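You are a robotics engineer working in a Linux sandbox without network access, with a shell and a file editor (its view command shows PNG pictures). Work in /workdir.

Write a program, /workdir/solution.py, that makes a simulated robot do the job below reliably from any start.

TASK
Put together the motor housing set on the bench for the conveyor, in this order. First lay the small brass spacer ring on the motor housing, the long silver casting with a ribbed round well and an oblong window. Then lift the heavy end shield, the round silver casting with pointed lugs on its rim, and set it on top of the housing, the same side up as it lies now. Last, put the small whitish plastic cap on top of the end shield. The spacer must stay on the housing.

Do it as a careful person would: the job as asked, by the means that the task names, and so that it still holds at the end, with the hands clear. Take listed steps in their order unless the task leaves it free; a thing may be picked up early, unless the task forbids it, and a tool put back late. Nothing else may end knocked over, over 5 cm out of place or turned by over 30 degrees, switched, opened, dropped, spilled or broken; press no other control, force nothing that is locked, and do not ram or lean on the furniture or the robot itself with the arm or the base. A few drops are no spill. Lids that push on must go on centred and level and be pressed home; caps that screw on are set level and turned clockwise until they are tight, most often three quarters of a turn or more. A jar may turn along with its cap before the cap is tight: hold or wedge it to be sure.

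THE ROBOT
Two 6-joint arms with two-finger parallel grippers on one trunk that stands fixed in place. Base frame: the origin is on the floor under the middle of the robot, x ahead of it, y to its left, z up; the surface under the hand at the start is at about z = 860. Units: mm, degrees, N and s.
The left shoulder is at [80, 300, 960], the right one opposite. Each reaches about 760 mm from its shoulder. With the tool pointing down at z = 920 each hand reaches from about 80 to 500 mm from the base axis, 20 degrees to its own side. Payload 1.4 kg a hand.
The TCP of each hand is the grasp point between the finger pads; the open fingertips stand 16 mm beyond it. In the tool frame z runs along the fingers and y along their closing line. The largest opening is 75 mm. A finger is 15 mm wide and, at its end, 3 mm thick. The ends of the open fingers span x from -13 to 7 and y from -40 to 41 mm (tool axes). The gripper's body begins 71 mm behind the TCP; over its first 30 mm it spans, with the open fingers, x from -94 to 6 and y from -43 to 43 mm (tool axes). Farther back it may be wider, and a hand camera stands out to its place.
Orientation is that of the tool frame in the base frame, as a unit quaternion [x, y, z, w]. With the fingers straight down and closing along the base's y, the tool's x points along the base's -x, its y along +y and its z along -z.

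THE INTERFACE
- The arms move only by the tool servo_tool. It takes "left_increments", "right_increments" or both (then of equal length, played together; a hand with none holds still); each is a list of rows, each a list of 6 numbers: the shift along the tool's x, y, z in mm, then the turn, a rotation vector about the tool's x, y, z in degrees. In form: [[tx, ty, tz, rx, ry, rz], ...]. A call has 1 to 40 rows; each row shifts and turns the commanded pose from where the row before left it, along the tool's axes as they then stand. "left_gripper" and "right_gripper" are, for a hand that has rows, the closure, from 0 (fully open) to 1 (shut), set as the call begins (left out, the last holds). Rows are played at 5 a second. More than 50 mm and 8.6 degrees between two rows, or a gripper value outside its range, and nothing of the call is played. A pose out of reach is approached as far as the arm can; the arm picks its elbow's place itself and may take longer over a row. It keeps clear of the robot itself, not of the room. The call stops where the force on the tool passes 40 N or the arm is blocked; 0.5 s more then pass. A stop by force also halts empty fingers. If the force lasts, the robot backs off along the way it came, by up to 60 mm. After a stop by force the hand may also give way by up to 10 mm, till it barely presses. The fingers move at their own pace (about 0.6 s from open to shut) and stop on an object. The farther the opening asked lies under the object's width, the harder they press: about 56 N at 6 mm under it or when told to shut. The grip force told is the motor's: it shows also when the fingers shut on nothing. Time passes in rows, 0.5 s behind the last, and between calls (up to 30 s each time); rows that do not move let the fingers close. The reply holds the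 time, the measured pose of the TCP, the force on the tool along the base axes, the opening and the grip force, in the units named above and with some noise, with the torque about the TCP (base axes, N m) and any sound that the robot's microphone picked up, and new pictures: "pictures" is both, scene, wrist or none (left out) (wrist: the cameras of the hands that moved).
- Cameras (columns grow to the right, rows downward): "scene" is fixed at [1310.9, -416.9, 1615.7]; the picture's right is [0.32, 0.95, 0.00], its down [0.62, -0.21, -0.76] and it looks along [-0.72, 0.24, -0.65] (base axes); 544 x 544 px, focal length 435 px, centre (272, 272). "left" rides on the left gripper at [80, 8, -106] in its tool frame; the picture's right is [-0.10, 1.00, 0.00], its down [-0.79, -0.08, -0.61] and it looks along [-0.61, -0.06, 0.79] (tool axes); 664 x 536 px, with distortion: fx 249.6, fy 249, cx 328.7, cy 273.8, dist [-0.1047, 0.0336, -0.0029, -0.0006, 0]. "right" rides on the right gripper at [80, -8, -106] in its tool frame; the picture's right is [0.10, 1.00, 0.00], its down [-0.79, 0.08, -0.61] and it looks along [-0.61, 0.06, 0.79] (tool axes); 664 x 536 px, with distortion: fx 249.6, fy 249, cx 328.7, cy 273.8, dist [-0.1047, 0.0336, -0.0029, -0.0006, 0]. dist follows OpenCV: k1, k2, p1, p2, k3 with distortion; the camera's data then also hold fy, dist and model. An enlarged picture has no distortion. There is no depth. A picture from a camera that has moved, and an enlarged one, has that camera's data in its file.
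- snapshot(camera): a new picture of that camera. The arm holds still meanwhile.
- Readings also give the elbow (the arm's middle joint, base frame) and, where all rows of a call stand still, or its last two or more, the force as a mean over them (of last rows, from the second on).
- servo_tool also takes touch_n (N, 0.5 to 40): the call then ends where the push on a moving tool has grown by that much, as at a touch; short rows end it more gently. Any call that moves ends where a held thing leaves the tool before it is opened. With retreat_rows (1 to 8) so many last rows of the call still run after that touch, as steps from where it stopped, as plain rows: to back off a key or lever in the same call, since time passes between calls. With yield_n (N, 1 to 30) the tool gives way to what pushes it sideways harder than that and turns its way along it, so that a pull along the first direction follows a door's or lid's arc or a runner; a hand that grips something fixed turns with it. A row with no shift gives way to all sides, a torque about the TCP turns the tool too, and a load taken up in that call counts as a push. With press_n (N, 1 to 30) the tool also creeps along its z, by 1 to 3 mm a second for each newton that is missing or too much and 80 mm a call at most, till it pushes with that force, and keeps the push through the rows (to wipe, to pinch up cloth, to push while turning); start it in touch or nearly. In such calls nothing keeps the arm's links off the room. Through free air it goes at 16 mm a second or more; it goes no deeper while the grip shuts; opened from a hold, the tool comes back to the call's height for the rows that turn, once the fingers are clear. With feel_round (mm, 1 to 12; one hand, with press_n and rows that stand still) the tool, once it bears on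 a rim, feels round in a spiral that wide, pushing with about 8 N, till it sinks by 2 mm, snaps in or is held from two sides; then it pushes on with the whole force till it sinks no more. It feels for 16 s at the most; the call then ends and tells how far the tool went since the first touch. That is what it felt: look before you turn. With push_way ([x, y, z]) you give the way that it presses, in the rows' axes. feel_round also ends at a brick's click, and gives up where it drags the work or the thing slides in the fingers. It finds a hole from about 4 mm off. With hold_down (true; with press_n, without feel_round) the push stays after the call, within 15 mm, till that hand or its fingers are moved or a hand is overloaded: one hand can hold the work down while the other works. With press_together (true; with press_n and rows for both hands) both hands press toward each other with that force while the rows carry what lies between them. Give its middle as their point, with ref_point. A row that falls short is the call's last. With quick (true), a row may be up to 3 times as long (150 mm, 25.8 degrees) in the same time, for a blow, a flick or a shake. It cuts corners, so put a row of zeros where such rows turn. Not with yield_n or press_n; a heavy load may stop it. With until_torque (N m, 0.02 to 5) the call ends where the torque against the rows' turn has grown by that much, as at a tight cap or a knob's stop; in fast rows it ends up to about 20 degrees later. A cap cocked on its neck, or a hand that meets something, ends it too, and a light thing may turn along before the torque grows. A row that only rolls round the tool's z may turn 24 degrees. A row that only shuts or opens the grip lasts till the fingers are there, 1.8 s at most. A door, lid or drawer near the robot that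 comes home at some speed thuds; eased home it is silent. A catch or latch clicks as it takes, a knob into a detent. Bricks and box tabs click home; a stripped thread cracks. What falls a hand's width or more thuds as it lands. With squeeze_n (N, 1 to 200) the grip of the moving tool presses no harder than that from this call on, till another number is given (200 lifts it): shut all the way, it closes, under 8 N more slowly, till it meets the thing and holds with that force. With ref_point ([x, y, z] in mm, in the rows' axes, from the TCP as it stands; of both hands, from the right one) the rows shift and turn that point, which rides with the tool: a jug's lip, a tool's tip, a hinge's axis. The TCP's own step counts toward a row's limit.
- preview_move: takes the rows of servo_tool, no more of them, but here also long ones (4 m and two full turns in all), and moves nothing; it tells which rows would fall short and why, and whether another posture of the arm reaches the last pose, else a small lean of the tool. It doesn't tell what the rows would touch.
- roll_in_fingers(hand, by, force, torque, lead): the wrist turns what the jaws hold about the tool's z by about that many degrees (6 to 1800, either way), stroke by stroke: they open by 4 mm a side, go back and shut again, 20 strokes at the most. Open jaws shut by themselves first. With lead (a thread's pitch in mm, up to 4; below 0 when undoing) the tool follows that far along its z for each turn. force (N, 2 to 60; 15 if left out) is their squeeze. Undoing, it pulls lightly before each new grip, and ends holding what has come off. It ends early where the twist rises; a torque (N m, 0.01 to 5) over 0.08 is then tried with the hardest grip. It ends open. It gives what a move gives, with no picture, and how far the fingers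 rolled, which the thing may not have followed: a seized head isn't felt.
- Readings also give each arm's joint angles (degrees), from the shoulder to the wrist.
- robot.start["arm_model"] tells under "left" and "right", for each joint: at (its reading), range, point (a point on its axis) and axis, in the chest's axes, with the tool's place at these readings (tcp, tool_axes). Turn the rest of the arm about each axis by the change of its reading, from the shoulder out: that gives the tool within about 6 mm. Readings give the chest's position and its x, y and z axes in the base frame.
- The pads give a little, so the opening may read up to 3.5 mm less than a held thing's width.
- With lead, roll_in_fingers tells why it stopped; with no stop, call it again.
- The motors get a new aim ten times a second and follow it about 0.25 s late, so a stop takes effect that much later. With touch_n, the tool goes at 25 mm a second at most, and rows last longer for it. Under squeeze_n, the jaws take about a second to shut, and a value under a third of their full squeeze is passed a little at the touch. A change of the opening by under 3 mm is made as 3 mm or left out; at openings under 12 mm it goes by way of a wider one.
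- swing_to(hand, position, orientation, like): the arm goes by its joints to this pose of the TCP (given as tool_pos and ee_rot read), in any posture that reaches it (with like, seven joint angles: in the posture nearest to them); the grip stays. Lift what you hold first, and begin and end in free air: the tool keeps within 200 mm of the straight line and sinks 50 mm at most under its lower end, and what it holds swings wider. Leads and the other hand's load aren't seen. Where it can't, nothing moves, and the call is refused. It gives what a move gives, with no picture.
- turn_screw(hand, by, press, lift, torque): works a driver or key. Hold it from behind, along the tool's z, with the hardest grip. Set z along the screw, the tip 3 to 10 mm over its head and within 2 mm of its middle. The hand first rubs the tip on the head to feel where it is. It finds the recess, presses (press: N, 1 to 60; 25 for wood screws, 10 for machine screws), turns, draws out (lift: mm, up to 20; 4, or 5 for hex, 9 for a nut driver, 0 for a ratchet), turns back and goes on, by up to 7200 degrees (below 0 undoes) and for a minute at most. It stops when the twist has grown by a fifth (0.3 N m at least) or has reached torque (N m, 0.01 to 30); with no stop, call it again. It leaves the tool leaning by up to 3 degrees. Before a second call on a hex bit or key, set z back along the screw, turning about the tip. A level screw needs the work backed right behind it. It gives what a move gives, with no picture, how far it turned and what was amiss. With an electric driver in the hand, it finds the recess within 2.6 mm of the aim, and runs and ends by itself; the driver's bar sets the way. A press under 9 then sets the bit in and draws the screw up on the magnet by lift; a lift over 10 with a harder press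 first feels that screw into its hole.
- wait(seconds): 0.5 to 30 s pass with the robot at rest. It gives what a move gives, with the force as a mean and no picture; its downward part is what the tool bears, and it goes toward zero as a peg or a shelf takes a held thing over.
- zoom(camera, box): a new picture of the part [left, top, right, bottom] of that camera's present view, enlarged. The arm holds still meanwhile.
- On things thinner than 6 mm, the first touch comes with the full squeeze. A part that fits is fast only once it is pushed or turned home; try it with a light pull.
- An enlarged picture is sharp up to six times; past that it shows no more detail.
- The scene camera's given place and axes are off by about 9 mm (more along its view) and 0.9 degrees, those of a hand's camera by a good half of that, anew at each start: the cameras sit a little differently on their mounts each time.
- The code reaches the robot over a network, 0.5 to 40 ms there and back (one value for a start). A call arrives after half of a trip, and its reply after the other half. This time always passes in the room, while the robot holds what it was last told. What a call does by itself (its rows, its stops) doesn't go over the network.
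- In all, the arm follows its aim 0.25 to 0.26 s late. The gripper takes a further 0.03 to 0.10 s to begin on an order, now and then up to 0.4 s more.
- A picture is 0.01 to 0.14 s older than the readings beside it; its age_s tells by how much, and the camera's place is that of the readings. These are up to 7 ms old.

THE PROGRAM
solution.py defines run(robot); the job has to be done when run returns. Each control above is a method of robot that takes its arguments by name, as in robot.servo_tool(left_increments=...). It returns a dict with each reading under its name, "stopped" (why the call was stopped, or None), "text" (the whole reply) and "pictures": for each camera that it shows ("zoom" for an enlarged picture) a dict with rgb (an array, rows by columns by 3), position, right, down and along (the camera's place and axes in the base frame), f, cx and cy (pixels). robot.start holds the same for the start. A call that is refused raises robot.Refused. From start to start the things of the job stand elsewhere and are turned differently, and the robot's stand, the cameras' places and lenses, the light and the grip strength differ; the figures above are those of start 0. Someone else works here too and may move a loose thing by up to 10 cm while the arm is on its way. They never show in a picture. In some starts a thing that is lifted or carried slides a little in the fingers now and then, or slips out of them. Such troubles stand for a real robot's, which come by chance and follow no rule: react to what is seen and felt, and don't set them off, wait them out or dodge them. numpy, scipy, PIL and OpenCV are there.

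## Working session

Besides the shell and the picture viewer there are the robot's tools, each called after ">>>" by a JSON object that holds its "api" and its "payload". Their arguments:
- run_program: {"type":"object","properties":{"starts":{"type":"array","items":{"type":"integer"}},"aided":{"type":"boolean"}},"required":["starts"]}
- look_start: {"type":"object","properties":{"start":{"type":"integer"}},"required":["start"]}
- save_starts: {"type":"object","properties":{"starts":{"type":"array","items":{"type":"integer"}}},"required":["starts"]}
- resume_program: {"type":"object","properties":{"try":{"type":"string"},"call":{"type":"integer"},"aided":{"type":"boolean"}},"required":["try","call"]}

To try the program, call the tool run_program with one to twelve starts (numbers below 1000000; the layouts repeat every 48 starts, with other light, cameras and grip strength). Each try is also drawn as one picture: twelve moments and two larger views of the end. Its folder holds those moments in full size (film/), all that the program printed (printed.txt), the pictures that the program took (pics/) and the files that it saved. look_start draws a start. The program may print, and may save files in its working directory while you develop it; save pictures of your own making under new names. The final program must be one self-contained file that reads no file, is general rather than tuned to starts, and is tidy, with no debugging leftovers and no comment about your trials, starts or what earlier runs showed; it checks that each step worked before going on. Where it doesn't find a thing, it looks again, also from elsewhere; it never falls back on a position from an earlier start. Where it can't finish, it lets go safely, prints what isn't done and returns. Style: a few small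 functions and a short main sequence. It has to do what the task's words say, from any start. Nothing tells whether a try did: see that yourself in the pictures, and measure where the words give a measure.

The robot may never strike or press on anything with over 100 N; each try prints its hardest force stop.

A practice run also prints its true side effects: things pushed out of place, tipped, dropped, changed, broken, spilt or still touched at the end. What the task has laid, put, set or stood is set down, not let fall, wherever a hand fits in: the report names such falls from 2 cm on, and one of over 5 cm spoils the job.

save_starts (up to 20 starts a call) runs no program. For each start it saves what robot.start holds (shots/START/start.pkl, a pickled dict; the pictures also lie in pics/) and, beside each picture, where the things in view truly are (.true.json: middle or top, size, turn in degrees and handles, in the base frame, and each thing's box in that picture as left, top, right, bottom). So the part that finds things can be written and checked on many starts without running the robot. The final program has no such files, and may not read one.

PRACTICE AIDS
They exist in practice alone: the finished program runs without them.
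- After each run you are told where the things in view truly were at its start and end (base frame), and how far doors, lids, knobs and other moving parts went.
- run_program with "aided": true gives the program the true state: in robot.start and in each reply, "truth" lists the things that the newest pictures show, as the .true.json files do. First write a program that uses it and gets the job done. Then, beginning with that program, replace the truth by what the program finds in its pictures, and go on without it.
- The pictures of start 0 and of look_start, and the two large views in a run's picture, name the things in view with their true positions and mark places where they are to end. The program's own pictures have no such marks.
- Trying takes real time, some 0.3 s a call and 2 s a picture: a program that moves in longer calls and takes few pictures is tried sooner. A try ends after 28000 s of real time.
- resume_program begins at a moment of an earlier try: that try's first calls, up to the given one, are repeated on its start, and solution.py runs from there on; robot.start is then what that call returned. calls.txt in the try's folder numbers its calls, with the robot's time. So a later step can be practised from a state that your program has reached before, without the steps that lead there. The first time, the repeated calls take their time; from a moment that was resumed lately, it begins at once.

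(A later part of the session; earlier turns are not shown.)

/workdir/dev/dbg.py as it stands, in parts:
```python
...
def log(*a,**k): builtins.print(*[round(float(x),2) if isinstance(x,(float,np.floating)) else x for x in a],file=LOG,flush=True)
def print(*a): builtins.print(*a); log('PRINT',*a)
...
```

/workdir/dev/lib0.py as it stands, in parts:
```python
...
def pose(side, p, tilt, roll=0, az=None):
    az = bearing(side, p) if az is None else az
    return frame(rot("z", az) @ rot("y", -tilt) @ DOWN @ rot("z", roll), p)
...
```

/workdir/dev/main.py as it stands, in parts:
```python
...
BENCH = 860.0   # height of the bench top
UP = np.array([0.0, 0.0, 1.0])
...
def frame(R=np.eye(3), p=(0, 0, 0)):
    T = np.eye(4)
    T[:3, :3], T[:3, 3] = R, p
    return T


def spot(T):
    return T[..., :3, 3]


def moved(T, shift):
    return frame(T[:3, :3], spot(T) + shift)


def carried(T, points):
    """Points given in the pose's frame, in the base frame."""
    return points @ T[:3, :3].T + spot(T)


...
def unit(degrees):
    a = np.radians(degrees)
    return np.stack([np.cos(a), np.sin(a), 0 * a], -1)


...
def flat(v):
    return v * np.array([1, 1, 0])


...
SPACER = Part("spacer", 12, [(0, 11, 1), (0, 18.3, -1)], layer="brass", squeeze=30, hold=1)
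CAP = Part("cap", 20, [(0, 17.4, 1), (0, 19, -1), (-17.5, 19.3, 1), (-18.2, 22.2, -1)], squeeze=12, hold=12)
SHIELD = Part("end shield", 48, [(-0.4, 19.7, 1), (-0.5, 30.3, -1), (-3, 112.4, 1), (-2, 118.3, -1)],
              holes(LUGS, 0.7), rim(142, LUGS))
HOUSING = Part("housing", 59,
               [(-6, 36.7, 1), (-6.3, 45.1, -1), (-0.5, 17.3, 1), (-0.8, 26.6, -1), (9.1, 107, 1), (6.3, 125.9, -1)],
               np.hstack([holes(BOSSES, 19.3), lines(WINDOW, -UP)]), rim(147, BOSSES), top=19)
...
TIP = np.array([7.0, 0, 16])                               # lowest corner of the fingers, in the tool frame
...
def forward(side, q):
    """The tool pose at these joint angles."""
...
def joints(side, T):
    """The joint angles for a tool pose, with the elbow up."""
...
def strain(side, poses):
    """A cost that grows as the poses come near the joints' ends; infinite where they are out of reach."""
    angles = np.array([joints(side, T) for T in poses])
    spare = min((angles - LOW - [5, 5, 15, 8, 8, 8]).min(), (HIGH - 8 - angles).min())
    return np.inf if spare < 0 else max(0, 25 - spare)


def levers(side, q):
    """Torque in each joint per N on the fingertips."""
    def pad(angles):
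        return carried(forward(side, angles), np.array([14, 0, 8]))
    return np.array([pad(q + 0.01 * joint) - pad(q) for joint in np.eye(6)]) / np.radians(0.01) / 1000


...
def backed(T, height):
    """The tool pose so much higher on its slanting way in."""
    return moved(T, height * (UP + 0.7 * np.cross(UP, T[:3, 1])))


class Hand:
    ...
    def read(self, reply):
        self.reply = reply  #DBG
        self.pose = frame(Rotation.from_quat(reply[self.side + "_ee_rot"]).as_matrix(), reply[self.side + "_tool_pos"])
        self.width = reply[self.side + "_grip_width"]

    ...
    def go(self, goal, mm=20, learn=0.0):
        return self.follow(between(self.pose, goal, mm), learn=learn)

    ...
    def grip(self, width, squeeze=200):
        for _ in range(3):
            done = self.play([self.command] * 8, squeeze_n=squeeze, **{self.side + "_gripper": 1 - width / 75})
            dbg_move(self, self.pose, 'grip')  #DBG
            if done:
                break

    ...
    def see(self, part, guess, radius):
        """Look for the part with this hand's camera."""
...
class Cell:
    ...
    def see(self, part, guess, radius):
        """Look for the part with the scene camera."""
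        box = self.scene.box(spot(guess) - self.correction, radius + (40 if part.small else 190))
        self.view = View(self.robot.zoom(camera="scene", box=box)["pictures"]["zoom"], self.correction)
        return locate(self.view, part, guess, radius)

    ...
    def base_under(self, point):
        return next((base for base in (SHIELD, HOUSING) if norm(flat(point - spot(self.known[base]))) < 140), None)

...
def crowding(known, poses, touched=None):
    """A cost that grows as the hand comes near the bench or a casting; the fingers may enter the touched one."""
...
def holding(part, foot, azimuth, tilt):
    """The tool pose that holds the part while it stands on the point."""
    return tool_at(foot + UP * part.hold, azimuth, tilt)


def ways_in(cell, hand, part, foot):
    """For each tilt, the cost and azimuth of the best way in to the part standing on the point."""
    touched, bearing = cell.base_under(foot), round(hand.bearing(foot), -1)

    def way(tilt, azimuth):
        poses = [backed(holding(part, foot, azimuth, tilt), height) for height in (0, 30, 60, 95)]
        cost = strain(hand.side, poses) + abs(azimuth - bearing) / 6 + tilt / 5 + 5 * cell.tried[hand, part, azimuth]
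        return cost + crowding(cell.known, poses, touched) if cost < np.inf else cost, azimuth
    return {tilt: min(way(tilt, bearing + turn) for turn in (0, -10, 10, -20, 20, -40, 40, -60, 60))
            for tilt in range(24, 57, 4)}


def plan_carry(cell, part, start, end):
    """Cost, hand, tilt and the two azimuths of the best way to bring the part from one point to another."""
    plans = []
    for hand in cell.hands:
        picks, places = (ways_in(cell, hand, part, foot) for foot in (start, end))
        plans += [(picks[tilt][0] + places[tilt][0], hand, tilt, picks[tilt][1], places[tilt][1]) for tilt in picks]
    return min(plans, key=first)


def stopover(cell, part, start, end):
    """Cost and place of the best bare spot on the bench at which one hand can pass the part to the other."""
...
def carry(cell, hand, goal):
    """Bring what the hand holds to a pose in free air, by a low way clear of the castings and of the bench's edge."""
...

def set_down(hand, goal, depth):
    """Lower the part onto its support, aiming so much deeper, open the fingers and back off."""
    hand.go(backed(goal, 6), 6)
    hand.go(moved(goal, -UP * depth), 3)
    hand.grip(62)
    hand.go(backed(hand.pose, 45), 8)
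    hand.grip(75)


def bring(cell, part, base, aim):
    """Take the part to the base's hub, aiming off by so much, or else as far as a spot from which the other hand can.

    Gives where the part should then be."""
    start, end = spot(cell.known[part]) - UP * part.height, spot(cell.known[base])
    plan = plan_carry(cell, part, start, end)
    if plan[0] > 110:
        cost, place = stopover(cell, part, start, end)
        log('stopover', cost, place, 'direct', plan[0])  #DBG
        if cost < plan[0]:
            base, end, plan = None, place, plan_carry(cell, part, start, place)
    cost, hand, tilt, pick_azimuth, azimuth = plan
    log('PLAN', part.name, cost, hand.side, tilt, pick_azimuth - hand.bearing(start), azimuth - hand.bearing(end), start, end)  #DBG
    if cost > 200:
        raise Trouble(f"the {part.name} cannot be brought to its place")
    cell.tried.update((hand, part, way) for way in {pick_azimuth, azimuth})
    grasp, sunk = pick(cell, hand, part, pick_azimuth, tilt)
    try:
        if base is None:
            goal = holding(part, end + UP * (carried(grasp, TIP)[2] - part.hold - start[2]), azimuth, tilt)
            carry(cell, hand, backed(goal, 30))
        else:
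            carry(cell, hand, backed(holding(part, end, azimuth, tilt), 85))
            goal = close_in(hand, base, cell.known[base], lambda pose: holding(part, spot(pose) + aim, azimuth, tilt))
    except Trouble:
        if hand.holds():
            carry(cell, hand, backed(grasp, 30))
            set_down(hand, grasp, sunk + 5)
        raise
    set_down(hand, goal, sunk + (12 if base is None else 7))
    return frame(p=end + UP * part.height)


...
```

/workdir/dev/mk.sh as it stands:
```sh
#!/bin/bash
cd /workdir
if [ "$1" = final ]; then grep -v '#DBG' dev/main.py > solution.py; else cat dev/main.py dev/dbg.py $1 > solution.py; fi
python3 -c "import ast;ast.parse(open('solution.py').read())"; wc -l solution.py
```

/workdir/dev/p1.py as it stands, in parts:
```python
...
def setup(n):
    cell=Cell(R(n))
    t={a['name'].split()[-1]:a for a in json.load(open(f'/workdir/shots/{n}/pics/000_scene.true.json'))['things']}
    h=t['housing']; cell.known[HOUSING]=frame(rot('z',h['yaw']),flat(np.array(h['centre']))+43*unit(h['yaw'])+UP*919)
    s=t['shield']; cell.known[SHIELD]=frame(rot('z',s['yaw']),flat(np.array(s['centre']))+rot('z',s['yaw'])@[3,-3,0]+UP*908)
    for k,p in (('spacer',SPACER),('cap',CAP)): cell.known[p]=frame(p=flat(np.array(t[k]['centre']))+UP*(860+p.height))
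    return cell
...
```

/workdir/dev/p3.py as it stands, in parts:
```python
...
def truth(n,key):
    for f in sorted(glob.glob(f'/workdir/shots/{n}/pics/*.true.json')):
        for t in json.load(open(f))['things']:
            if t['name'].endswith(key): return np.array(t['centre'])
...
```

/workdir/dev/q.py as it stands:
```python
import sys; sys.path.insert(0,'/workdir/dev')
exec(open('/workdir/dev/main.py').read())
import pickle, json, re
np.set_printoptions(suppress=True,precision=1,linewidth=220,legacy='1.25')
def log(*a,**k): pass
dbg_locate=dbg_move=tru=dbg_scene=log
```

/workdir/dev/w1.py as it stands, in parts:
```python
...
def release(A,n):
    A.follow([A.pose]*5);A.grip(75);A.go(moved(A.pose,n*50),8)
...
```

```bash
cd /workdir && cat dev/p3.py; grep -h "PLAN cap\|stopover" runs/04[012]_*/log.txt | cut -c1-130 | sort -k3 -n | awk '$1=="stopover" || $3>60'; grep "PLAN cap\|stopover\|CLOSE end" runs/046_start79/log.txt | cut -c1-150 | tail -22 | head -9
```

```text
exec(open('/workdir/dev/p1.py').read().split("def one")[0])
import glob
def is_bare(view,place): return True
def truth(n,key):
    for f in sorted(glob.glob(f'/workdir/shots/{n}/pics/*.true.json')):
        for t in json.load(open(f))['things']:
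            if t['name'].endswith(key): return np.array(t['centre'])
Hand.overlook=lambda s,p:None; Hand.picture=lambda s,box=None:None; Cell.park=lambda s:None
def one(a):
    n,seed=a; rng=np.random.default_rng(seed); out=[]
    for part,base in ((SPACER,HOUSING),(CAP,SHIELD)):
        cell=setup(n); H=cell.known[HOUSING]
        if part is CAP: cell.known[SHIELD]=frame(rot('z',rng.uniform(0,360)),flat(spot(H))+UP*986)
        p0=truth(n,part.name)
        if p0 is None: continue
        while True:
            p=flat(p0)+UP*BENCH+unit(rng.uniform(0,360))*rng.uniform(50,100)
            if HOUSING.distance(H,p[None]+UP*10)[0]>30 and p[0]>cell.edge+25: break
        end=spot(cell.known[base]); c=plan_carry(cell,part,p,end)[0]; c2=None
        if c>110:
            c2,place=stopover(cell,part,p,end)
            if c2<c: c=max(plan_carry(cell,part,p,place)[0],plan_carry(cell,part,place,end)[0])
        out.append((n,part.name,c,p[:2].round(),(p-p0)[:2].round(),round(HOUSING.distance(H,p[None]+UP*10)[0])))
    return out
from multiprocessing import Pool
with Pool() as P: out=sum(P.map(one,[(n,int(sys.argv[1])+100*k+n) for n in range(48) for k in range(int(sys.argv[2]))]),[])
print(len(out))
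for o in out:
    if o[2]>150: print(*o)
stopover 122.91 [390.  30. 860.] direct 119.98
stopover 127.75 [390.  30. 860.] direct 127.68
stopover 127.84 [450. 120. 860.] direct 315.87
stopover 32.69 [450. 150. 860.] direct inf
stopover 34.72 [420.  90. 860.] direct inf
stopover 36.78 [450.  60. 860.] direct inf
stopover 61.67 [450. 150. 860.] direct inf
PLAN cap 64.77 left 56 3.7 2.87 [618.1 164.  860. ] [ 534.8 -140.8  986. ]
PLAN cap 67.2 right 56 -1.32 4.97 [580.6 157.7 860. ] [ 566.9 -163.9  986. ]
PLAN cap 69.18 left 56 -0.11 -4.37 [601.7 301.1 860. ] [590.8 -80.4 986. ]
PLAN cap 69.79 left 56 -1.76 -1.68 [758.3 321.5 860. ] [658.5 101.8 986. ]
PLAN cap 70.29 left 56 -1.29 3.52 [705.8 201.1 860. ] [606.6 -62.  986. ]
PLAN cap 70.64 left 56 -1.79 -1.19 [757.3 321.8 860. ] [659.8  95.7 986. ]
PLAN cap 75.95 left 56 -2.31 -12.2 [678.7 102.6 986. ] [663.9 106.1 986. ]
PLAN cap 77.99 left 56 -10.53 -2.17 [759.5 306.5 860. ] [663.7 105.9 986. ]
PLAN cap 108.64 left 56 -44.36 4.78 [618.6  31.9 860. ] [450. 120. 860.]
CLOSE end shield 85 play [ 0.6  3.7 -2.4] shift [ -3.1 -23.7   7. ] corr [-6.5 -1.7 -4.3]
CLOSE end shield 40 play [ 1.1  4.  -2.6] shift [-0.9 -1.5  1.4] corr [-3.  -0.6 -2.3]
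CLOSE end shield 85 play [ 2.   5.5 -3.4] shift [ -1.9 -27.2   8. ] corr [-8.6 -1.2 -7.1]
CLOSE end shield 40 play [ 2.4  5.8 -3.1] shift [-0.7 -2.5  2.4] corr [-3.6 -0.1 -3.1]
CLOSE end shield 85 play [ 0.3  4.2 -2.9] shift [ -5.1 -16.5   7.6] corr [-6.2 -2.7 -4.6]
CLOSE end shield 40 play [ 0.7  4.7 -2.9] shift [ 0.3 -1.   2.4] corr [-2.8 -1.2 -2.6]
PLAN cap 77.23 left 56 3.72 -3.48 [662.4 260.9 860. ] [591.  -93.1 986. ]
CLOSE end shield 85 play [-3.8  9.   4.1] shift [  5.4 -19.3  15.4] corr [-3.1 -0.8 -1.8]
PLAN cap 81.72 left 56 -5.9 6.51 [661.8 256.9 860. ] [591.  -93.1 986. ]
```

```bash
cd /workdir && cp dev/main.py dev/main_043.py && python3 - <<'EOF'
s=open('dev/main.py').read()
old=s[s.index('def ways_in'):s.index('def plan_carry')]
new='''def ways_in(cell, hand, part, foot):
    """For each tilt, the cost and azimuth of the best way in to the part standing on the point.

    The point may turn out to be nearer or farther, so the end of the arm's reach is costly rather than forbidden."""
    touched, bearing = cell.base_under(foot), round(hand.bearing(foot), -1)

    def way(tilt, azimuth):
        poses = [backed(holding(part, foot, azimuth, tilt), height) for height in (0, 30, 60, 95)]
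        cost = strain(hand.side, [moved(T, -15 * unit(bearing)) for T in poses])
        if cost < np.inf:
            cost += 2 * shortfall(hand.side, moved(poses[0], 25 * unit(bearing))) + crowding(cell.known, poses, touched)
        return cost + abs(azimuth - bearing) / 6 + tilt / 5 + 5 * cell.tried[hand, part, azimuth], azimuth
    return {tilt: min(way(tilt, bearing + turn) for turn in (0, -10, 10, -20, 20, -40, 40, -60, 60))
            for tilt in range(24, 57, 4)}


'''
s=s.replace(old,new)
s=s.replace('''def levers(side, q):''','''def shortfall(side, T):
    """By how much the stretched arm falls short of the pose."""
    return norm(spot(forward(side, joints(side, T))) - spot(T))


def levers(side, q):''')
open('dev/main.py','w').write(s)
EOF
head -30 dev/p1.py
cat > dev/p4.py <<'EOF'
exec(open('/workdir/dev/p3.py').read().split("def one")[0])
def one(n):
    out=[]
    for part,base in ((SPACER,HOUSING),(CAP,SHIELD)):
        cell=setup(n); H=cell.known[HOUSING]
        if part is CAP: cell.known[SHIELD]=frame(np.eye(3),flat(spot(H))+UP*986)
        p0=truth(n,part.name)
        if p0 is None: continue
        p=flat(p0)+UP*BENCH; end=spot(cell.known[base]); pl=plan_carry(cell,part,p,end); c=pl[0]; c2=None
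        if c>55:
            c2,place=stopover(cell,part,p,end)
            hand=pl[1]
            m=[round(50-shortfall(hand.side,moved(holding(part,f,az,pl[2]),50*unit(hand.bearing(f))))) for f,az in ((p,pl[3]),(end,pl[4]))]
            out.append(f"{n} {part.name} direct {c:.0f} {hand.side} tilt {pl[2]} margins {m} stop {c2:.0f} {place} p {p[:2].round()} end {end[:2].round()}")
    return out
from multiprocessing import Pool
with Pool() as P: print('\n'.join(sum(P.map(one,range(48)),[])))
EOF
time python3 dev/p4.py
```

```text
exec(open('/workdir/dev/q.py').read())
class R:
    def __init__(s,n): s.start=pickle.load(open(f'/workdir/shots/{n}/start.pkl','rb'))
def setup(n):
    cell=Cell(R(n))
    t={a['name'].split()[-1]:a for a in json.load(open(f'/workdir/shots/{n}/pics/000_scene.true.json'))['things']}
    h=t['housing']; cell.known[HOUSING]=frame(rot('z',h['yaw']),flat(np.array(h['centre']))+43*unit(h['yaw'])+UP*919)
    s=t['shield']; cell.known[SHIELD]=frame(rot('z',s['yaw']),flat(np.array(s['centre']))+rot('z',s['yaw'])@[3,-3,0]+UP*908)
    for k,p in (('spacer',SPACER),('cap',CAP)): cell.known[p]=frame(p=flat(np.array(t[k]['centre']))+UP*(860+p.height))
    return cell
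def lagof(hand,T,push):
    q=joints(hand.side,T); lead=GIVE*(levers(hand.side,q)@push)
    return norm(spot(forward(hand.side,q+lead))-spot(T)), abs(lead).max()
def chain(cell):
    out=[]
    for k in range(5):
        S0=cell.known[SHIELD]
        plan=plan_shield(cell,S0)
        if plan[0]>90 and S0[2,3]<RIM and lean(S0)<9: out.append('(%.0f)'%plan[0]); plan=min(plan,plan_shield(cell,S0,True),key=first)
        if plan[0]==np.inf: out.append('FAIL'); break
        cost,hand,gap,pinch,steps=plan
        L=np.max([lagof(hand,T@pinch,UP*s) for T,s,d in steps],0)
        r=max(norm(flat(spot(T@pinch)-SHOULDER[hand.side])) for T,_,_ in steps)
        S=steps[-1][0]@inv(stance_at(gap))
        way=heading((S0@stance_at(gap))[:3,0]); turn=wrap(heading(steps[-1][0][:3,0])-way)
        m=min(T[0,3] for T,_,_ in steps)-cell.edge; mc=min((T@inv(stance_at(gap)))[0,3] for T,_,_ in steps)-cell.edge
        out.append((f"<{m:.0f},{mc:.0f}> " if steps[-1][0][2,3]<870 else '')+f"{hand.side[0]} c{cost:.0f} g{gap} way{way:.0f}{turn:+.0f} n{len(steps)} t{np.degrees(np.arccos(-pinch[2,2])):.0f} off{norm(flat(spot(S)-spot(cell.known[HOUSING]))):.0f}")
        cell.known[SHIELD]=S
        if lean(S)<9 and norm(flat(spot(S)-spot(cell.known[HOUSING])))<10: break
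    return ' | '.join(out)Traceback (most recent call last):
  File "/workdir/dev/p4.py", line 1, in <module>
    exec(open('/workdir/dev/p3.py').read().split("def one")[0])
    ~~~~^^^^^^^^^^^^^^^^^^^^^^^^^^^^^^^^^^^^^^^^^^^^^^^^^^^^^^^
  File "<string>", line 1
    exec(open('/workdir/dev/p1.py').read().split("
                                                 ^
SyntaxError: unterminated string literal (detected at line 1)

real	0m0.030s
user	0m0.025s
sys	0m0.004s
```

```bash
cd /workdir && sed -i '1s/.*/exec(open("\/workdir\/dev\/p3.py").read().split("\\ndef one(a)")[0])/' dev/p4.py && time python3 dev/p4.py
```

```text
2 spacer direct 160 right tilt 48 margins [-3, 50] stop 24 [450. 150. 860.] p [527. 199.] end [ 600. -100.]
2 cap direct 125 left tilt 56 margins [50, 0] stop 34 [510. 150. 860.] p [646. 262.] end [ 600. -100.]
3 spacer direct 111 right tilt 44 margins [0, 50] stop 41 [450. 180. 860.] p [518. 122.] end [600. -65.]
3 cap direct 73 left tilt 56 margins [50, 19] stop 38 [450. 210. 860.] p [702. 200.] end [600. -65.]
5 cap direct 65 left tilt 56 margins [50, 22] stop 30 [480. 120. 860.] p [614. 157.] end [ 532. -144.]
6 cap direct 101 left tilt 56 margins [31, 9] stop 70 [450. 150. 860.] p [711. 110.] end [ 562. -134.]
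7 cap direct inf left tilt 24 margins [5, -236] stop 46 [540.  90. 860.] p [611. 190.] end [ 651. -145.]
9 cap direct 84 right tilt 52 margins [30, 50] stop 34 [480. 120. 860.] p [609.  49.] end [ 533. -173.]
12 cap direct 90 left tilt 56 margins [50, 12] stop 30 [450. 180. 860.] p [609. 300.] end [600. -77.]
14 spacer direct 96 left tilt 44 margins [50, 2] stop 105 [420. 210. 860.] p [540. 363.] end [665.  77.]
14 cap direct 58 left tilt 56 margins [50, 26] stop 81 [ 480. -120.  860.] p [610. 269.] end [665.  77.]
15 cap direct 111 right tilt 56 margins [2, 50] stop 29 [450.  90. 860.] p [586. 174.] end [ 567. -156.]
19 spacer direct 58 left tilt 44 margins [50, 16] stop 67 [390.  90. 860.] p [373. 494.] end [688. 246.]
20 spacer direct 96 left tilt 44 margins [50, 2] stop 106 [420. 210. 860.] p [500. 385.] end [644.  27.]
20 cap direct 58 left tilt 56 margins [50, 25] stop 79 [420.   0. 860.] p [599. 230.] end [644.  27.]
21 spacer direct 69 left tilt 44 margins [50, 14] stop 57 [420. 210. 860.] p [561. 162.] end [600. -29.]
22 cap direct 106 right tilt 56 margins [7, 50] stop 45 [450.  90. 860.] p [602.  59.] end [ 600. -135.]
24 spacer direct 106 left tilt 44 margins [50, 0] stop 110 [420. 210. 860.] p [371. 431.] end [680. 118.]
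24 cap direct 61 left tilt 56 margins [50, 24] stop 74 [510. -60. 860.] p [602. 497.] end [680. 118.]
25 spacer direct 64 left tilt 44 margins [50, 14] stop 26 [420. 120. 860.] p [558.  94.] end [ 540. -112.]
27 spacer direct 236 left tilt 56 margins [50, 1] stop 83 [450.  30. 860.] p [556. 247.] end [653. -70.]
27 cap direct inf left tilt 24 margins [-51, -194] stop 69 [450. 120. 860.] p [652. 263.] end [653. -70.]
29 spacer direct 59 right tilt 44 margins [50, 15] stop 68 [390.   0. 860.] p [363. -14.] end [ 669. -138.]
29 cap direct 109 right tilt 56 margins [3, 38] stop 65 [390.   0. 860.] p [635. 111.] end [ 669. -138.]
31 cap direct 99 left tilt 56 margins [50, 9] stop 35 [480. 150. 860.] p [658. 246.] end [ 586. -103.]
33 spacer direct 58 left tilt 44 margins [50, 16] stop 67 [510. 210. 860.] p [460. 251.] end [623.  16.]
33 cap direct 68 left tilt 56 margins [18, 39] stop 116 [480. 210. 860.] p [748. 233.] end [623.  16.]
35 cap direct inf left tilt 24 margins [-117, -242] stop 50 [570.  90. 860.] p [680.  80.] end [ 629. -188.]
36 spacer direct 82 left tilt 44 margins [50, 7] stop 92 [480.   0. 860.] p [432. 400.] end [667.  98.]
36 cap direct 98 left tilt 56 margins [7, 30] stop 152 [480.   0. 860.] p [763. 319.] end [667.  98.]
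37 cap direct inf left tilt 24 margins [-131, -224] stop 67 [510.  60. 860.] p [716. 135.] end [ 600. -193.]
39 cap direct 137 left tilt 56 margins [50, -3] stop 50 [480. 180. 860.] p [716. 257.] end [620. -79.]
42 spacer direct 71 left tilt 44 margins [50, 11] stop 81 [480.   0. 860.] p [464. 333.] end [669. 118.]
42 cap direct 113 left tilt 56 margins [7, 34] stop 167 [480.   0. 860.] p [760. 315.] end [669. 118.]
44 spacer direct 169 right tilt 48 margins [-5, 50] stop 37 [420. 120. 860.] p [612. 105.] end [ 627. -139.]
44 cap direct inf left tilt 24 margins [-63, -215] stop 35 [510. 120. 860.] p [655. 215.] end [ 627. -139.]
real	3m25.982s
user	6m34.634s
sys	0m0.801s
```

```bash
cd /workdir && python3 - <<'EOF'
s=open('dev/main.py').read()
s=s.replace('''    touched, bearing = cell.base_under(foot), round(hand.bearing(foot), -1)
''','''    touched, bearing = cell.base_under(foot), round(hand.bearing(foot), -1)
    margin = (25 + 15 * cell.tried[hand, touched]) * unit(bearing)
''')
s=s.replace("moved(poses[0], 25 * unit(bearing))","moved(poses[0], margin)")
old=s[s.index('def set_down'):s.index('def bring')]
new='''def release(hand, goal, depth):
    """Lower the part onto its support, aiming so much deeper, open the fingers and back off."""
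    hand.go(backed(goal, 6), 6)
    hand.go(moved(goal, -UP * depth), 3)
    hand.grip(62)
    hand.go(backed(hand.pose, 45), 8)
    hand.grip(75)


def set_down(hand, part, goal, depth):
    """Release the part and look at it; if it has tipped in the fingers, pinch it again and draw it onto its foot."""
    release(hand, goal, depth)
    if hand.see(part, frame(p=carried(goal, TIP) + UP * (part.height - part.hold)), 30) is None:
        log('STAND UP')  #DBG
        hand.grip(62)
        hand.go(goal, 6)
        hand.grip(0, part.squeeze)
        if 25 < hand.width < 48:
            hand.go(moved(goal, 22 * np.cross(UP, goal[:3, 1]) - 6 * UP), 3)
            hand.go(moved(goal, 18 * UP), 6)
        release(hand, goal, depth)


'''
s=s.replace(old,new)
s=s.replace("if plan[0] > 110:","if plan[0] > 80:").replace("        if cost < plan[0]:\n            base","        if cost + 25 < plan[0]:\n            base")
s=s.replace('''            carry(cell, hand, backed(grasp, 30))
            set_down(hand, grasp, sunk + 5)''','''            cell.tried[hand, base] += 1
            carry(cell, hand, backed(grasp, 30))
            set_down(hand, part, grasp, sunk + 5)''')
s=s.replace("    set_down(hand, goal, sunk + (12","    set_down(hand, part, goal, sunk + (12")
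s=s.replace("if cost > 200:","if cost > 230:")
open('dev/main.py','w').write(s)
EOF
diff dev/main_043.py dev/main.py | grep -c '^>' ; awk 'length>120 && !/#DBG/' dev/main.py; dev/mk.sh; cat dev/sum.py
```

```text
34
1022 solution.py
import sys,glob,re,ast,numpy as np
for d in sorted(glob.glob(f'/workdir/runs/{sys.argv[1]}_start*'),key=lambda d:int(d.split('start')[1])):
    L=open(d+'/log.txt').read().split('\n'); out=[]
    for l in L:
        if l.startswith('PRINT'): out.append('!'+l[6:].replace('Trying again: ','').replace('the ','')[:60])
        elif l.startswith('PLAN'): w=l.split(); out.append(f'P:sh {w[3][0]} g{w[5]} t{w[7][:2]}' if w[1]=='shield' else f'P:{w[1]} {w[3][0]} t{w[4]} c{float(w[2]):.0f}')
        elif l.startswith('stopover'): out.append(re.sub(r'\s+',' ',l)[:60])
        elif l.startswith('OFF'): v=np.array(re.search(r'\[(.*?)\]',l)[1].split(),float); out.append(f"[{l.split()[1][:2]} {np.hypot(*v[:2]):.0f}"+(f" L{float(l.split()[-1]):.0f}" if 'shield' in l else '')+']')
        elif l.startswith('RESYNC'): out.append('R')
        elif 'ODD row' in l: out.append('short')
        elif 'STOP' in l: out.append('S:'+re.search(r'hand\): (.*?)[;(]',l)[1].replace('the ','')[:22] if re.search(r'hand\): (.*?)[;(]',l) else 'S?')
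    print(d.split('start')[1],' '.join(out)); print()
```

>>> {"api": "run_program", "payload": {"starts": [79,81,75,36,42,84,90,102,110,120,111,125], "aided": true}}

```text
start 79: the program ran to its end; ended at 359 s after 258 calls; force stops 0; side effects: none; picture: runs/048_start79/film.png
truly, at the start (base frame, mm): twelve millimetre brass spacer middle [438.0, 129.0, 866.0], turned -71.0 degrees; motor housing middle [629.0, -99.0, 899.0], turned -175.0 degrees; end shield middle [566.0, -482.0, 884.0], turned 15.0 degrees; blanking cap middle [658.0, 246.0, 870.0], turned 171.0 degrees; kitchen scale middle [740.0, 550.0, 869.0], turned -90.0 degrees; ball bearing middle [828.0, 240.0, 872.0], turned -90.0 degrees
truly, at the end (base frame, mm): twelve millimetre brass spacer middle [583.0, -95.0, 923.0], turned -105.0 degrees; motor housing middle [628.0, -91.0, 899.0], turned -177.0 degrees; end shield middle [582.0, -102.0, 962.0], turned 31.0 degrees; blanking cap middle [579.0, -107.0, 996.0], turned 119.0 degrees
truly, parts that move: gauge plunger slides from 0 (shut) to 35 (open) mm: -0 at the start, -0 to -0 on the way, -0 at the end; kitchen scale tare button slides from 0 (shut) to 2 (open) mm: -0 at the start, -0 to -0 on the way, -0 at the end; heater start button slides from 0 (shut) to 4 (open) mm: -0 at the start, -0 to -0 on the way, -0 at the end
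Trying again: the end shield did not follow the hand.
Done.

start 81: the program ran to its end; ended at 307 s after 194 calls; force stops 0; side effects: none; picture: runs/048_start81/film.png
truly, at the start (base frame, mm): twelve millimetre brass spacer middle [460.0, 251.0, 866.0], turned -37.0 degrees; motor housing middle [581.0, 6.0, 899.0], turned 14.0 degrees; end shield middle [667.0, -371.0, 884.0], turned -88.0 degrees; blanking cap middle [748.0, 233.0, 870.0], turned 2.0 degrees
truly, at the end (base frame, mm): motor housing middle [581.0, 6.0, 899.0], turned 14.0 degrees; end shield middle [624.0, 12.0, 962.0], turned -88.0 degrees; blanking cap middle [618.0, 14.0, 996.0], turned -18.0 degrees
truly, parts that move: kitchen scale tare button slides from 0 (shut) to 2 (open) mm: -0 at the start, -0 to -0 on the way, -0 at the end; gauge plunger slides from 0 (shut) to 35 (open) mm: -0 at the start, -0 to -0 on the way, -0 at the end; end zone switch turns from -45 (shut) to 45 (open) degrees: 0 at the start, 0 to 0 on the way, 0 at the end; mains switch turns from -45 (shut) to 45 (open) degrees: 45 at the start, 45 to 45 on the way, 45 at the end; line switch turns from -45 (shut) to 45 (open) degrees: 0 at the start, 0 to 0 on the way, 0 at the end; heater start button slides from 0 (shut) to 4 (open) mm: -0 at the start, -0 to -0 on the way, -0 at the end
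Done.

start 75: the program ran to its end; ended at 641 s after 437 calls; force stops 0; side effects: none; picture: runs/048_start75/film.png
truly, at the start (base frame, mm): twelve millimetre brass spacer middle [556.0, 247.0, 866.0], turned -45.0 degrees; motor housing middle [696.0, -66.0, 899.0], turned -175.0 degrees; end shield middle [523.0, -444.0, 884.0], turned 9.0 degrees; blanking cap middle [652.0, 263.0, 870.0], turned 76.0 degrees; kitchen scale tare button middle [654.0, 495.0, 879.0], slid to -0.0 (shut 0.0, open 2.0); kitchen scale middle [740.0, 550.0, 869.0], turned -90.0 degrees; ball bearing middle [828.0, 283.0, 872.0], turned -90.0 degrees; ball bearing middle [828.0, 188.0, 872.0], turned -70.0 degrees
truly, at the end (base frame, mm): motor housing middle [696.0, -66.0, 899.0], turned -175.0 degrees; end shield middle [652.0, -76.0, 962.0], turned 12.0 degrees; blanking cap middle [652.0, -79.0, 996.0], turned 30.0 degrees
truly, parts that move: kitchen scale tare button slides from 0 (shut) to 2 (open) mm: -0 at the start, -0 to -0 on the way, -0 at the end; gauge plunger slides from 0 (shut) to 35 (open) mm: -0 at the start, -0 to -0 on the way, -0 at the end; heater start button slides from 0 (shut) to 4 (open) mm: -0 at the start, -0 to -0 on the way, -0 at the end
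Trying again: the part did not stay in the hand.
Trying again: the spacer did not come up with the hand.
Trying again: the spacer is not where it was.
Trying again: the end shield did not follow the hand.
Done.

start 36: the program ran to its end; ended at 381 s after 219 calls; force stops 0; side effects: none; picture: runs/048_start36/film.png
truly, at the start (base frame, mm): twelve millimetre brass spacer middle [432.0, 400.0, 866.0], turned -119.0 degrees; motor housing middle [710.0, 98.0, 899.0], turned -180.0 degrees; end shield middle [624.0, -239.0, 884.0], turned -90.0 degrees; blanking cap middle [763.0, 319.0, 870.0], turned -58.0 degrees; steel pinion middle [740.0, -500.0, 871.0], turned -90.0 degrees; kitchen scale tare button middle [704.0, 745.0, 879.0], slid to -0.0 (shut 0.0, open 2.0)
truly, at the end (base frame, mm): motor housing middle [710.0, 98.0, 899.0], turned 180.0 degrees; end shield middle [666.0, 92.0, 962.0], turned -105.0 degrees; blanking cap middle [662.0, 90.0, 996.0], turned -83.0 degrees
truly, parts that move: kitchen scale tare button slides from 0 (shut) to 2 (open) mm: -0 at the start, -0 to -0 on the way, -0 at the end; gauge plunger slides from 0 (shut) to 35 (open) mm: -0 at the start, -0 to -0 on the way, -0 at the end; end zone switch turns from -45 (shut) to 45 (open) degrees: 0 at the start, 0 to 0 on the way, 0 at the end; mains switch turns from -45 (shut) to 45 (open) degrees: 45 at the start, 45 to 45 on the way, 45 at the end; line switch turns from -45 (shut) to 45 (open) degrees: 0 at the start, 0 to 0 on the way, 0 at the end
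Done.

start 42: the program ran to its end; ended at 562 s after 324 calls; force stops 0; side effects: none; picture: runs/048_start42/film.png
truly, at the start (base frame, mm): twelve millimetre brass spacer middle [464.0, 333.0, 866.0], turned -145.0 degrees; motor housing middle [712.0, 120.0, 899.0], turned -178.0 degrees; end shield middle [563.0, -281.0, 884.0], turned 28.0 degrees; blanking cap middle [760.0, 315.0, 870.0], turned 104.0 degrees
truly, at the end (base frame, mm): motor housing middle [713.0, 120.0, 899.0], turned -179.0 degrees; end shield middle [665.0, 114.0, 962.0], turned -30.0 degrees; blanking cap middle [784.0, 310.0, 870.0], turned 111.0 degrees
truly, parts that move: kitchen scale tare button slides from 0 (shut) to 2 (open) mm: -0 at the start, -0 to -0 on the way, -0 at the end; heater start button slides from 0 (shut) to 4 (open) mm: -0 at the start, -0 to -0 on the way, -0 at the end; mains switch turns from -45 (shut) to 45 (open) degrees: 45 at the start, 45 to 45 on the way, 45 at the end; end zone switch turns from -45 (shut) to 45 (open) degrees: 0 at the start, 0 to 0 on the way, 0 at the end
Trying again: the spacer is not where it was.
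Trying again: the cap did not come up with the hand.
Trying again: the cap cannot be brought to its place.
Trying again: the cap cannot be brought to its place.
Trying again: the cap cannot be brought to its place.
Trying again: the cap cannot be brought to its place.
Trying again: the cap cannot be brought to its place.
Trying again: the cap cannot be brought to its place.
Trying again: the cap cannot be brought to its place.
Trying again: the cap cannot be brought to its place.
Trying again: the cap cannot be brought to its place.
Not done: the cap on the end shield (the cap would not stay on the end shield).

start 84: the program ran to its end; ended at 296 s after 207 calls; force stops 0; side effects: none; picture: runs/048_start84/film.png
truly, at the start (base frame, mm): twelve millimetre brass spacer middle [432.0, 400.0, 866.0], turned -119.0 degrees; motor housing middle [710.0, 98.0, 899.0], turned -180.0 degrees; end shield middle [624.0, -239.0, 884.0], turned -90.0 degrees; blanking cap middle [763.0, 319.0, 870.0], turned -58.0 degrees; steel pinion middle [740.0, -500.0, 871.0], turned -90.0 degrees; kitchen scale tare button middle [704.0, 745.0, 879.0], slid to -0.0 (shut 0.0, open 2.0)
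truly, at the end (base frame, mm): motor housing middle [710.0, 98.0, 899.0], turned 180.0 degrees; end shield middle [663.0, 87.0, 962.0], turned -106.0 degrees; blanking cap middle [661.0, 87.0, 996.0], turned -78.0 degrees
truly, parts that move: kitchen scale tare button slides from 0 (shut) to 2 (open) mm: -0 at the start, -0 to -0 on the way, -0 at the end; gauge plunger slides from 0 (shut) to 35 (open) mm: -0 at the start, -0 to -0 on the way, -0 at the end; end zone switch turns from -45 (shut) to 45 (open) degrees: 0 at the start, 0 to 0 on the way, 0 at the end; mains switch turns from -45 (shut) to 45 (open) degrees: 45 at the start, 45 to 45 on the way, 45 at the end; line switch turns from -45 (shut) to 45 (open) degrees: 0 at the start, 0 to 0 on the way, 0 at the end
Done.

start 90: the program ran to its end; ended at 538 s after 316 calls; force stops 0; side effects: none; picture: runs/048_start90/film.png
truly, at the start (base frame, mm): twelve millimetre brass spacer middle [464.0, 333.0, 866.0], turned -145.0 degrees; motor housing middle [712.0, 120.0, 899.0], turned -178.0 degrees; end shield middle [563.0, -281.0, 884.0], turned 28.0 degrees; blanking cap middle [760.0, 315.0, 870.0], turned 104.0 degrees
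truly, at the end (base frame, mm): motor housing middle [713.0, 120.0, 899.0], turned -179.0 degrees; end shield middle [662.0, 110.0, 962.0], turned -16.0 degrees; blanking cap middle [790.0, 312.0, 870.0], turned 172.0 degrees
truly, parts that move: kitchen scale tare button slides from 0 (shut) to 2 (open) mm: -0 at the start, -0 to -0 on the way, -0 at the end; gauge plunger slides from 0 (shut) to 35 (open) mm: -0 at the start, -0 to -0 on the way, -0 at the end; heater start button slides from 0 (shut) to 4 (open) mm: -0 at the start, -0 to -0 on the way, -0 at the end; mains switch turns from -45 (shut) to 45 (open) degrees: 45 at the start, 45 to 45 on the way, 45 at the end; end zone switch turns from -45 (shut) to 45 (open) degrees: 0 at the start, 0 to 0 on the way, 0 at the end
Trying again: the cap did not come up with the hand.
Trying again: the cap cannot be brought to its place.
Trying again: the cap cannot be brought to its place.
Trying again: the cap cannot be brought to its place.
Trying again: the cap cannot be brought to its place.
Trying again: the cap cannot be brought to its place.
Trying again: the cap cannot be brought to its place.
Trying again: the cap cannot be brought to its place.
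Trying again: the cap cannot be brought to its place.
Trying again: the cap cannot be brought to its place.
Not done: the cap on the end shield (the cap would not stay on the end shield).

start 102: the program ran to its end; ended at 401 s after 235 calls; force stops 0; side effects: none; picture: runs/048_start102/film.png
truly, at the start (base frame, mm): twelve millimetre brass spacer middle [500.0, 72.0, 866.0], turned -96.0 degrees; motor housing middle [519.0, -131.0, 899.0], turned -4.0 degrees; end shield middle [596.0, -496.0, 884.0], turned 0.0 degrees; blanking cap middle [711.0, 110.0, 870.0], turned 130.0 degrees; kitchen scale tare button middle [654.0, 495.0, 879.0], slid to -0.0 (shut 0.0, open 2.0); kitchen scale middle [740.0, 550.0, 869.0], turned -90.0 degrees; ball bearing middle [828.0, 192.0, 872.0], turned -90.0 degrees
truly, at the end (base frame, mm): motor housing middle [519.0, -131.0, 899.0], turned -5.0 degrees; end shield middle [567.0, -131.0, 962.0], turned -28.0 degrees; blanking cap middle [566.0, -138.0, 996.0], turned 109.0 degrees
truly, parts that move: kitchen scale tare button slides from 0 (shut) to 2 (open) mm: -0 at the start, -0 to -0 on the way, -0 at the end; gauge plunger slides from 0 (shut) to 35 (open) mm: -0 at the start, -0 to -0 on the way, -0 at the end; heater start button slides from 0 (shut) to 4 (open) mm: -0 at the start, -0 to -0 on the way, -0 at the end; mains switch turns from -45 (shut) to 45 (open) degrees: 45 at the start, 45 to 45 on the way, 45 at the end; end zone switch turns from -45 (shut) to 45 (open) degrees: 0 at the start, 0 to 0 on the way, 0 at the end; line switch turns from -45 (shut) to 45 (open) degrees: 0 at the start, 0 to 0 on the way, 0 at the end
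Done.

start 110: the program ran to its end; ended at 496 s after 278 calls; force stops 0; side effects: none; picture: runs/048_start110/film.png
truly, at the start (base frame, mm): twelve millimetre brass spacer middle [540.0, 363.0, 866.0], turned -109.0 degrees; motor housing middle [708.0, 77.0, 899.0], turned -180.0 degrees; end shield middle [476.0, -280.0, 884.0], turned 87.0 degrees; blanking cap middle [610.0, 269.0, 870.0], turned 151.0 degrees; steel pinion middle [690.0, -550.0, 871.0], turned -90.0 degrees
truly, at the end (base frame, mm): motor housing middle [708.0, 78.0, 899.0], turned -180.0 degrees; end shield middle [656.0, 70.0, 962.0], turned 81.0 degrees; blanking cap middle [668.0, 67.0, 996.0], turned 130.0 degrees
truly, parts that move: kitchen scale tare button slides from 0 (shut) to 2 (open) mm: -0 at the start, -0 to -0 on the way, -0 at the end; index button slides from 0 (shut) to 4 (open) mm: -0 at the start, -0 to -0 on the way, -0 at the end; line switch turns from -45 (shut) to 45 (open) degrees: 0 at the start, 0 to 0 on the way, 0 at the end; gauge plunger slides from 0 (shut) to 35 (open) mm: -0 at the start, -0 to -0 on the way, -0 at the end
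Trying again: the spacer is not where it was.
Trying again: the end shield did not follow the hand.
Done.

start 120: the program ran to its end; ended at 338 s after 220 calls; force stops 0; side effects: none; picture: runs/048_start120/film.png
truly, at the start (base frame, mm): twelve millimetre brass spacer middle [371.0, 431.0, 866.0], turned -95.0 degrees; motor housing middle [723.0, 121.0, 899.0], turned -176.0 degrees; end shield middle [491.0, -221.0, 884.0], turned -97.0 degrees; blanking cap middle [602.0, 497.0, 870.0], turned 125.0 degrees; ball bearing middle [778.0, 382.0, 872.0], turned -70.0 degrees; upper bench drawer middle [489.0, -703.0, 713.0], slid to 0.0 (shut 0.0, open 380.0); ball bearing middle [778.0, 477.0, 872.0], turned -90.0 degrees; bearing tray middle [820.0, 429.0, 877.0], turned -90.0 degrees
truly, at the end (base frame, mm): motor housing middle [723.0, 121.0, 899.0], turned -176.0 degrees; end shield middle [680.0, 106.0, 962.0], turned -127.0 degrees; blanking cap middle [679.0, 109.0, 996.0], turned 85.0 degrees
truly, parts that move: upper bench drawer slides from 0 (shut) to 380 (open) mm: 0 at the start, 0 to 0 on the way, 0 at the end; line switch turns from -45 (shut) to 45 (open) degrees: 0 at the start, 0 to 0 on the way, 0 at the end; index button slides from 0 (shut) to 4 (open) mm: -0 at the start, -0 to -0 on the way, -0 at the end; press button slides from 0 (shut) to 4 (open) mm: -0 at the start, -0 to -0 on the way, -0 at the end; end zone switch turns from -45 (shut) to 45 (open) degrees: 0 at the start, 0 to 0 on the way, 0 at the end; gauge plunger slides from 0 (shut) to 35 (open) mm: -0 at the start, -0 to -0 on the way, -0 at the end; emergency stop slides from 0 (shut) to 8 (open) mm: 0 at the start, 0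 to 0 on the way, 0 at the end; kitchen scale tare button slides from 0 (shut) to 2 (open) mm: -0 at the start, -0 to -0 on the way, -0 at the end
Done.

start 111: the program ran to its end; ended at 352 s after 250 calls; force stops 0; side effects: none; picture: runs/048_start111/film.png
truly, at the start (base frame, mm): twelve millimetre brass spacer middle [448.0, 127.0, 866.0], turned 148.0 degrees; motor housing middle [610.0, -153.0, 899.0], turned -176.0 degrees; end shield middle [428.0, -519.0, 884.0], turned 176.0 degrees; blanking cap middle [586.0, 174.0, 870.0], turned -65.0 degrees; kitchen scale middle [690.0, 500.0, 869.0], turned -90.0 degrees; ball bearing middle [778.0, 212.0, 872.0], turned -90.0 degrees; ball bearing middle [778.0, 117.0, 872.0], turned -70.0 degrees; bearing tray middle [820.0, 164.0, 877.0], turned -90.0 degrees
truly, at the end (base frame, mm): motor housing middle [610.0, -153.0, 899.0], turned -177.0 degrees; end shield middle [568.0, -162.0, 962.0], turned 133.0 degrees; blanking cap middle [572.0, -160.0, 996.0], turned -117.0 degrees; kitchen scale tare button middle [604.0, 445.0, 879.0], slid to -0.0 (shut 0.0, open 2.0)
truly, parts that move: kitchen scale tare button slides from 0 (shut) to 2 (open) mm: -0 at the start, -0 to -0 on the way, -0 at the end; gauge plunger slides from 0 (shut) to 35 (open) mm: -0 at the start, -0 to -0 on the way, -0 at the end; heater start button slides from 0 (shut) to 4 (open) mm: -0 at the start, -0 to -0 on the way, -0 at the end
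Trying again: the spacer is not where it was.
Done.

start 125: the program ran to its end; ended at 364 s after 256 calls; force stops 0; side effects: none; picture: runs/048_start125/film.png
truly, at the start (base frame, mm): twelve millimetre brass spacer middle [363.0, -14.0, 866.0], turned 39.0 degrees; motor housing middle [626.0, -137.0, 899.0], turned -1.0 degrees; end shield middle [524.0, -494.0, 884.0], turned -90.0 degrees; blanking cap middle [635.0, 111.0, 870.0], turned -61.0 degrees; kitchen scale tare button middle [604.0, 545.0, 879.0], slid to -0.0 (shut 0.0, open 2.0); ball bearing middle [778.0, 184.0, 872.0], turned -90.0 degrees; kitchen scale middle [690.0, 600.0, 869.0], turned -90.0 degrees; ball bearing middle [778.0, 89.0, 872.0], turned -70.0 degrees
truly, at the end (base frame, mm): motor housing middle [626.0, -136.0, 899.0], turned -1.0 degrees; end shield middle [672.0, -145.0, 962.0], turned -79.0 degrees; blanking cap middle [667.0, -148.0, 996.0], turned -82.0 degrees
truly, parts that move: kitchen scale tare button slides from 0 (shut) to 2 (open) mm: -0 at the start, -0 to -0 on the way, -0 at the end; gauge plunger slides from 0 (shut) to 35 (open) mm: -0 at the start, -0 to -0 on the way, -0 at the end; index button slides from 0 (shut) to 4 (open) mm: -0 at the start, -0 to -0 on the way, -0 at the end; press button slides from 0 (shut) to 4 (open) mm: -0 at the start, -0 to -0 on the way, -0 at the end; line switch turns from -45 (shut) to 45 (open) degrees: 0 at the start, 0 to 0 on the way, 0 at the end; emergency stop slides from 0 (shut) to 8 (open) mm: 0 at the start, 0 to 0 on the way, 0 at the end; heater start button slides from 0 (shut) to 4 (open) mm: -0 at the start, -0 to -0 on the way, -0 at the end; mains switch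 turns from -45 (shut) to 45 (open) degrees: 45 at the start, 45 to 45 on the way, 45 at the end
Trying again: the cap is not where it was.
Trying again: the cap is not where it was.
Done.
```

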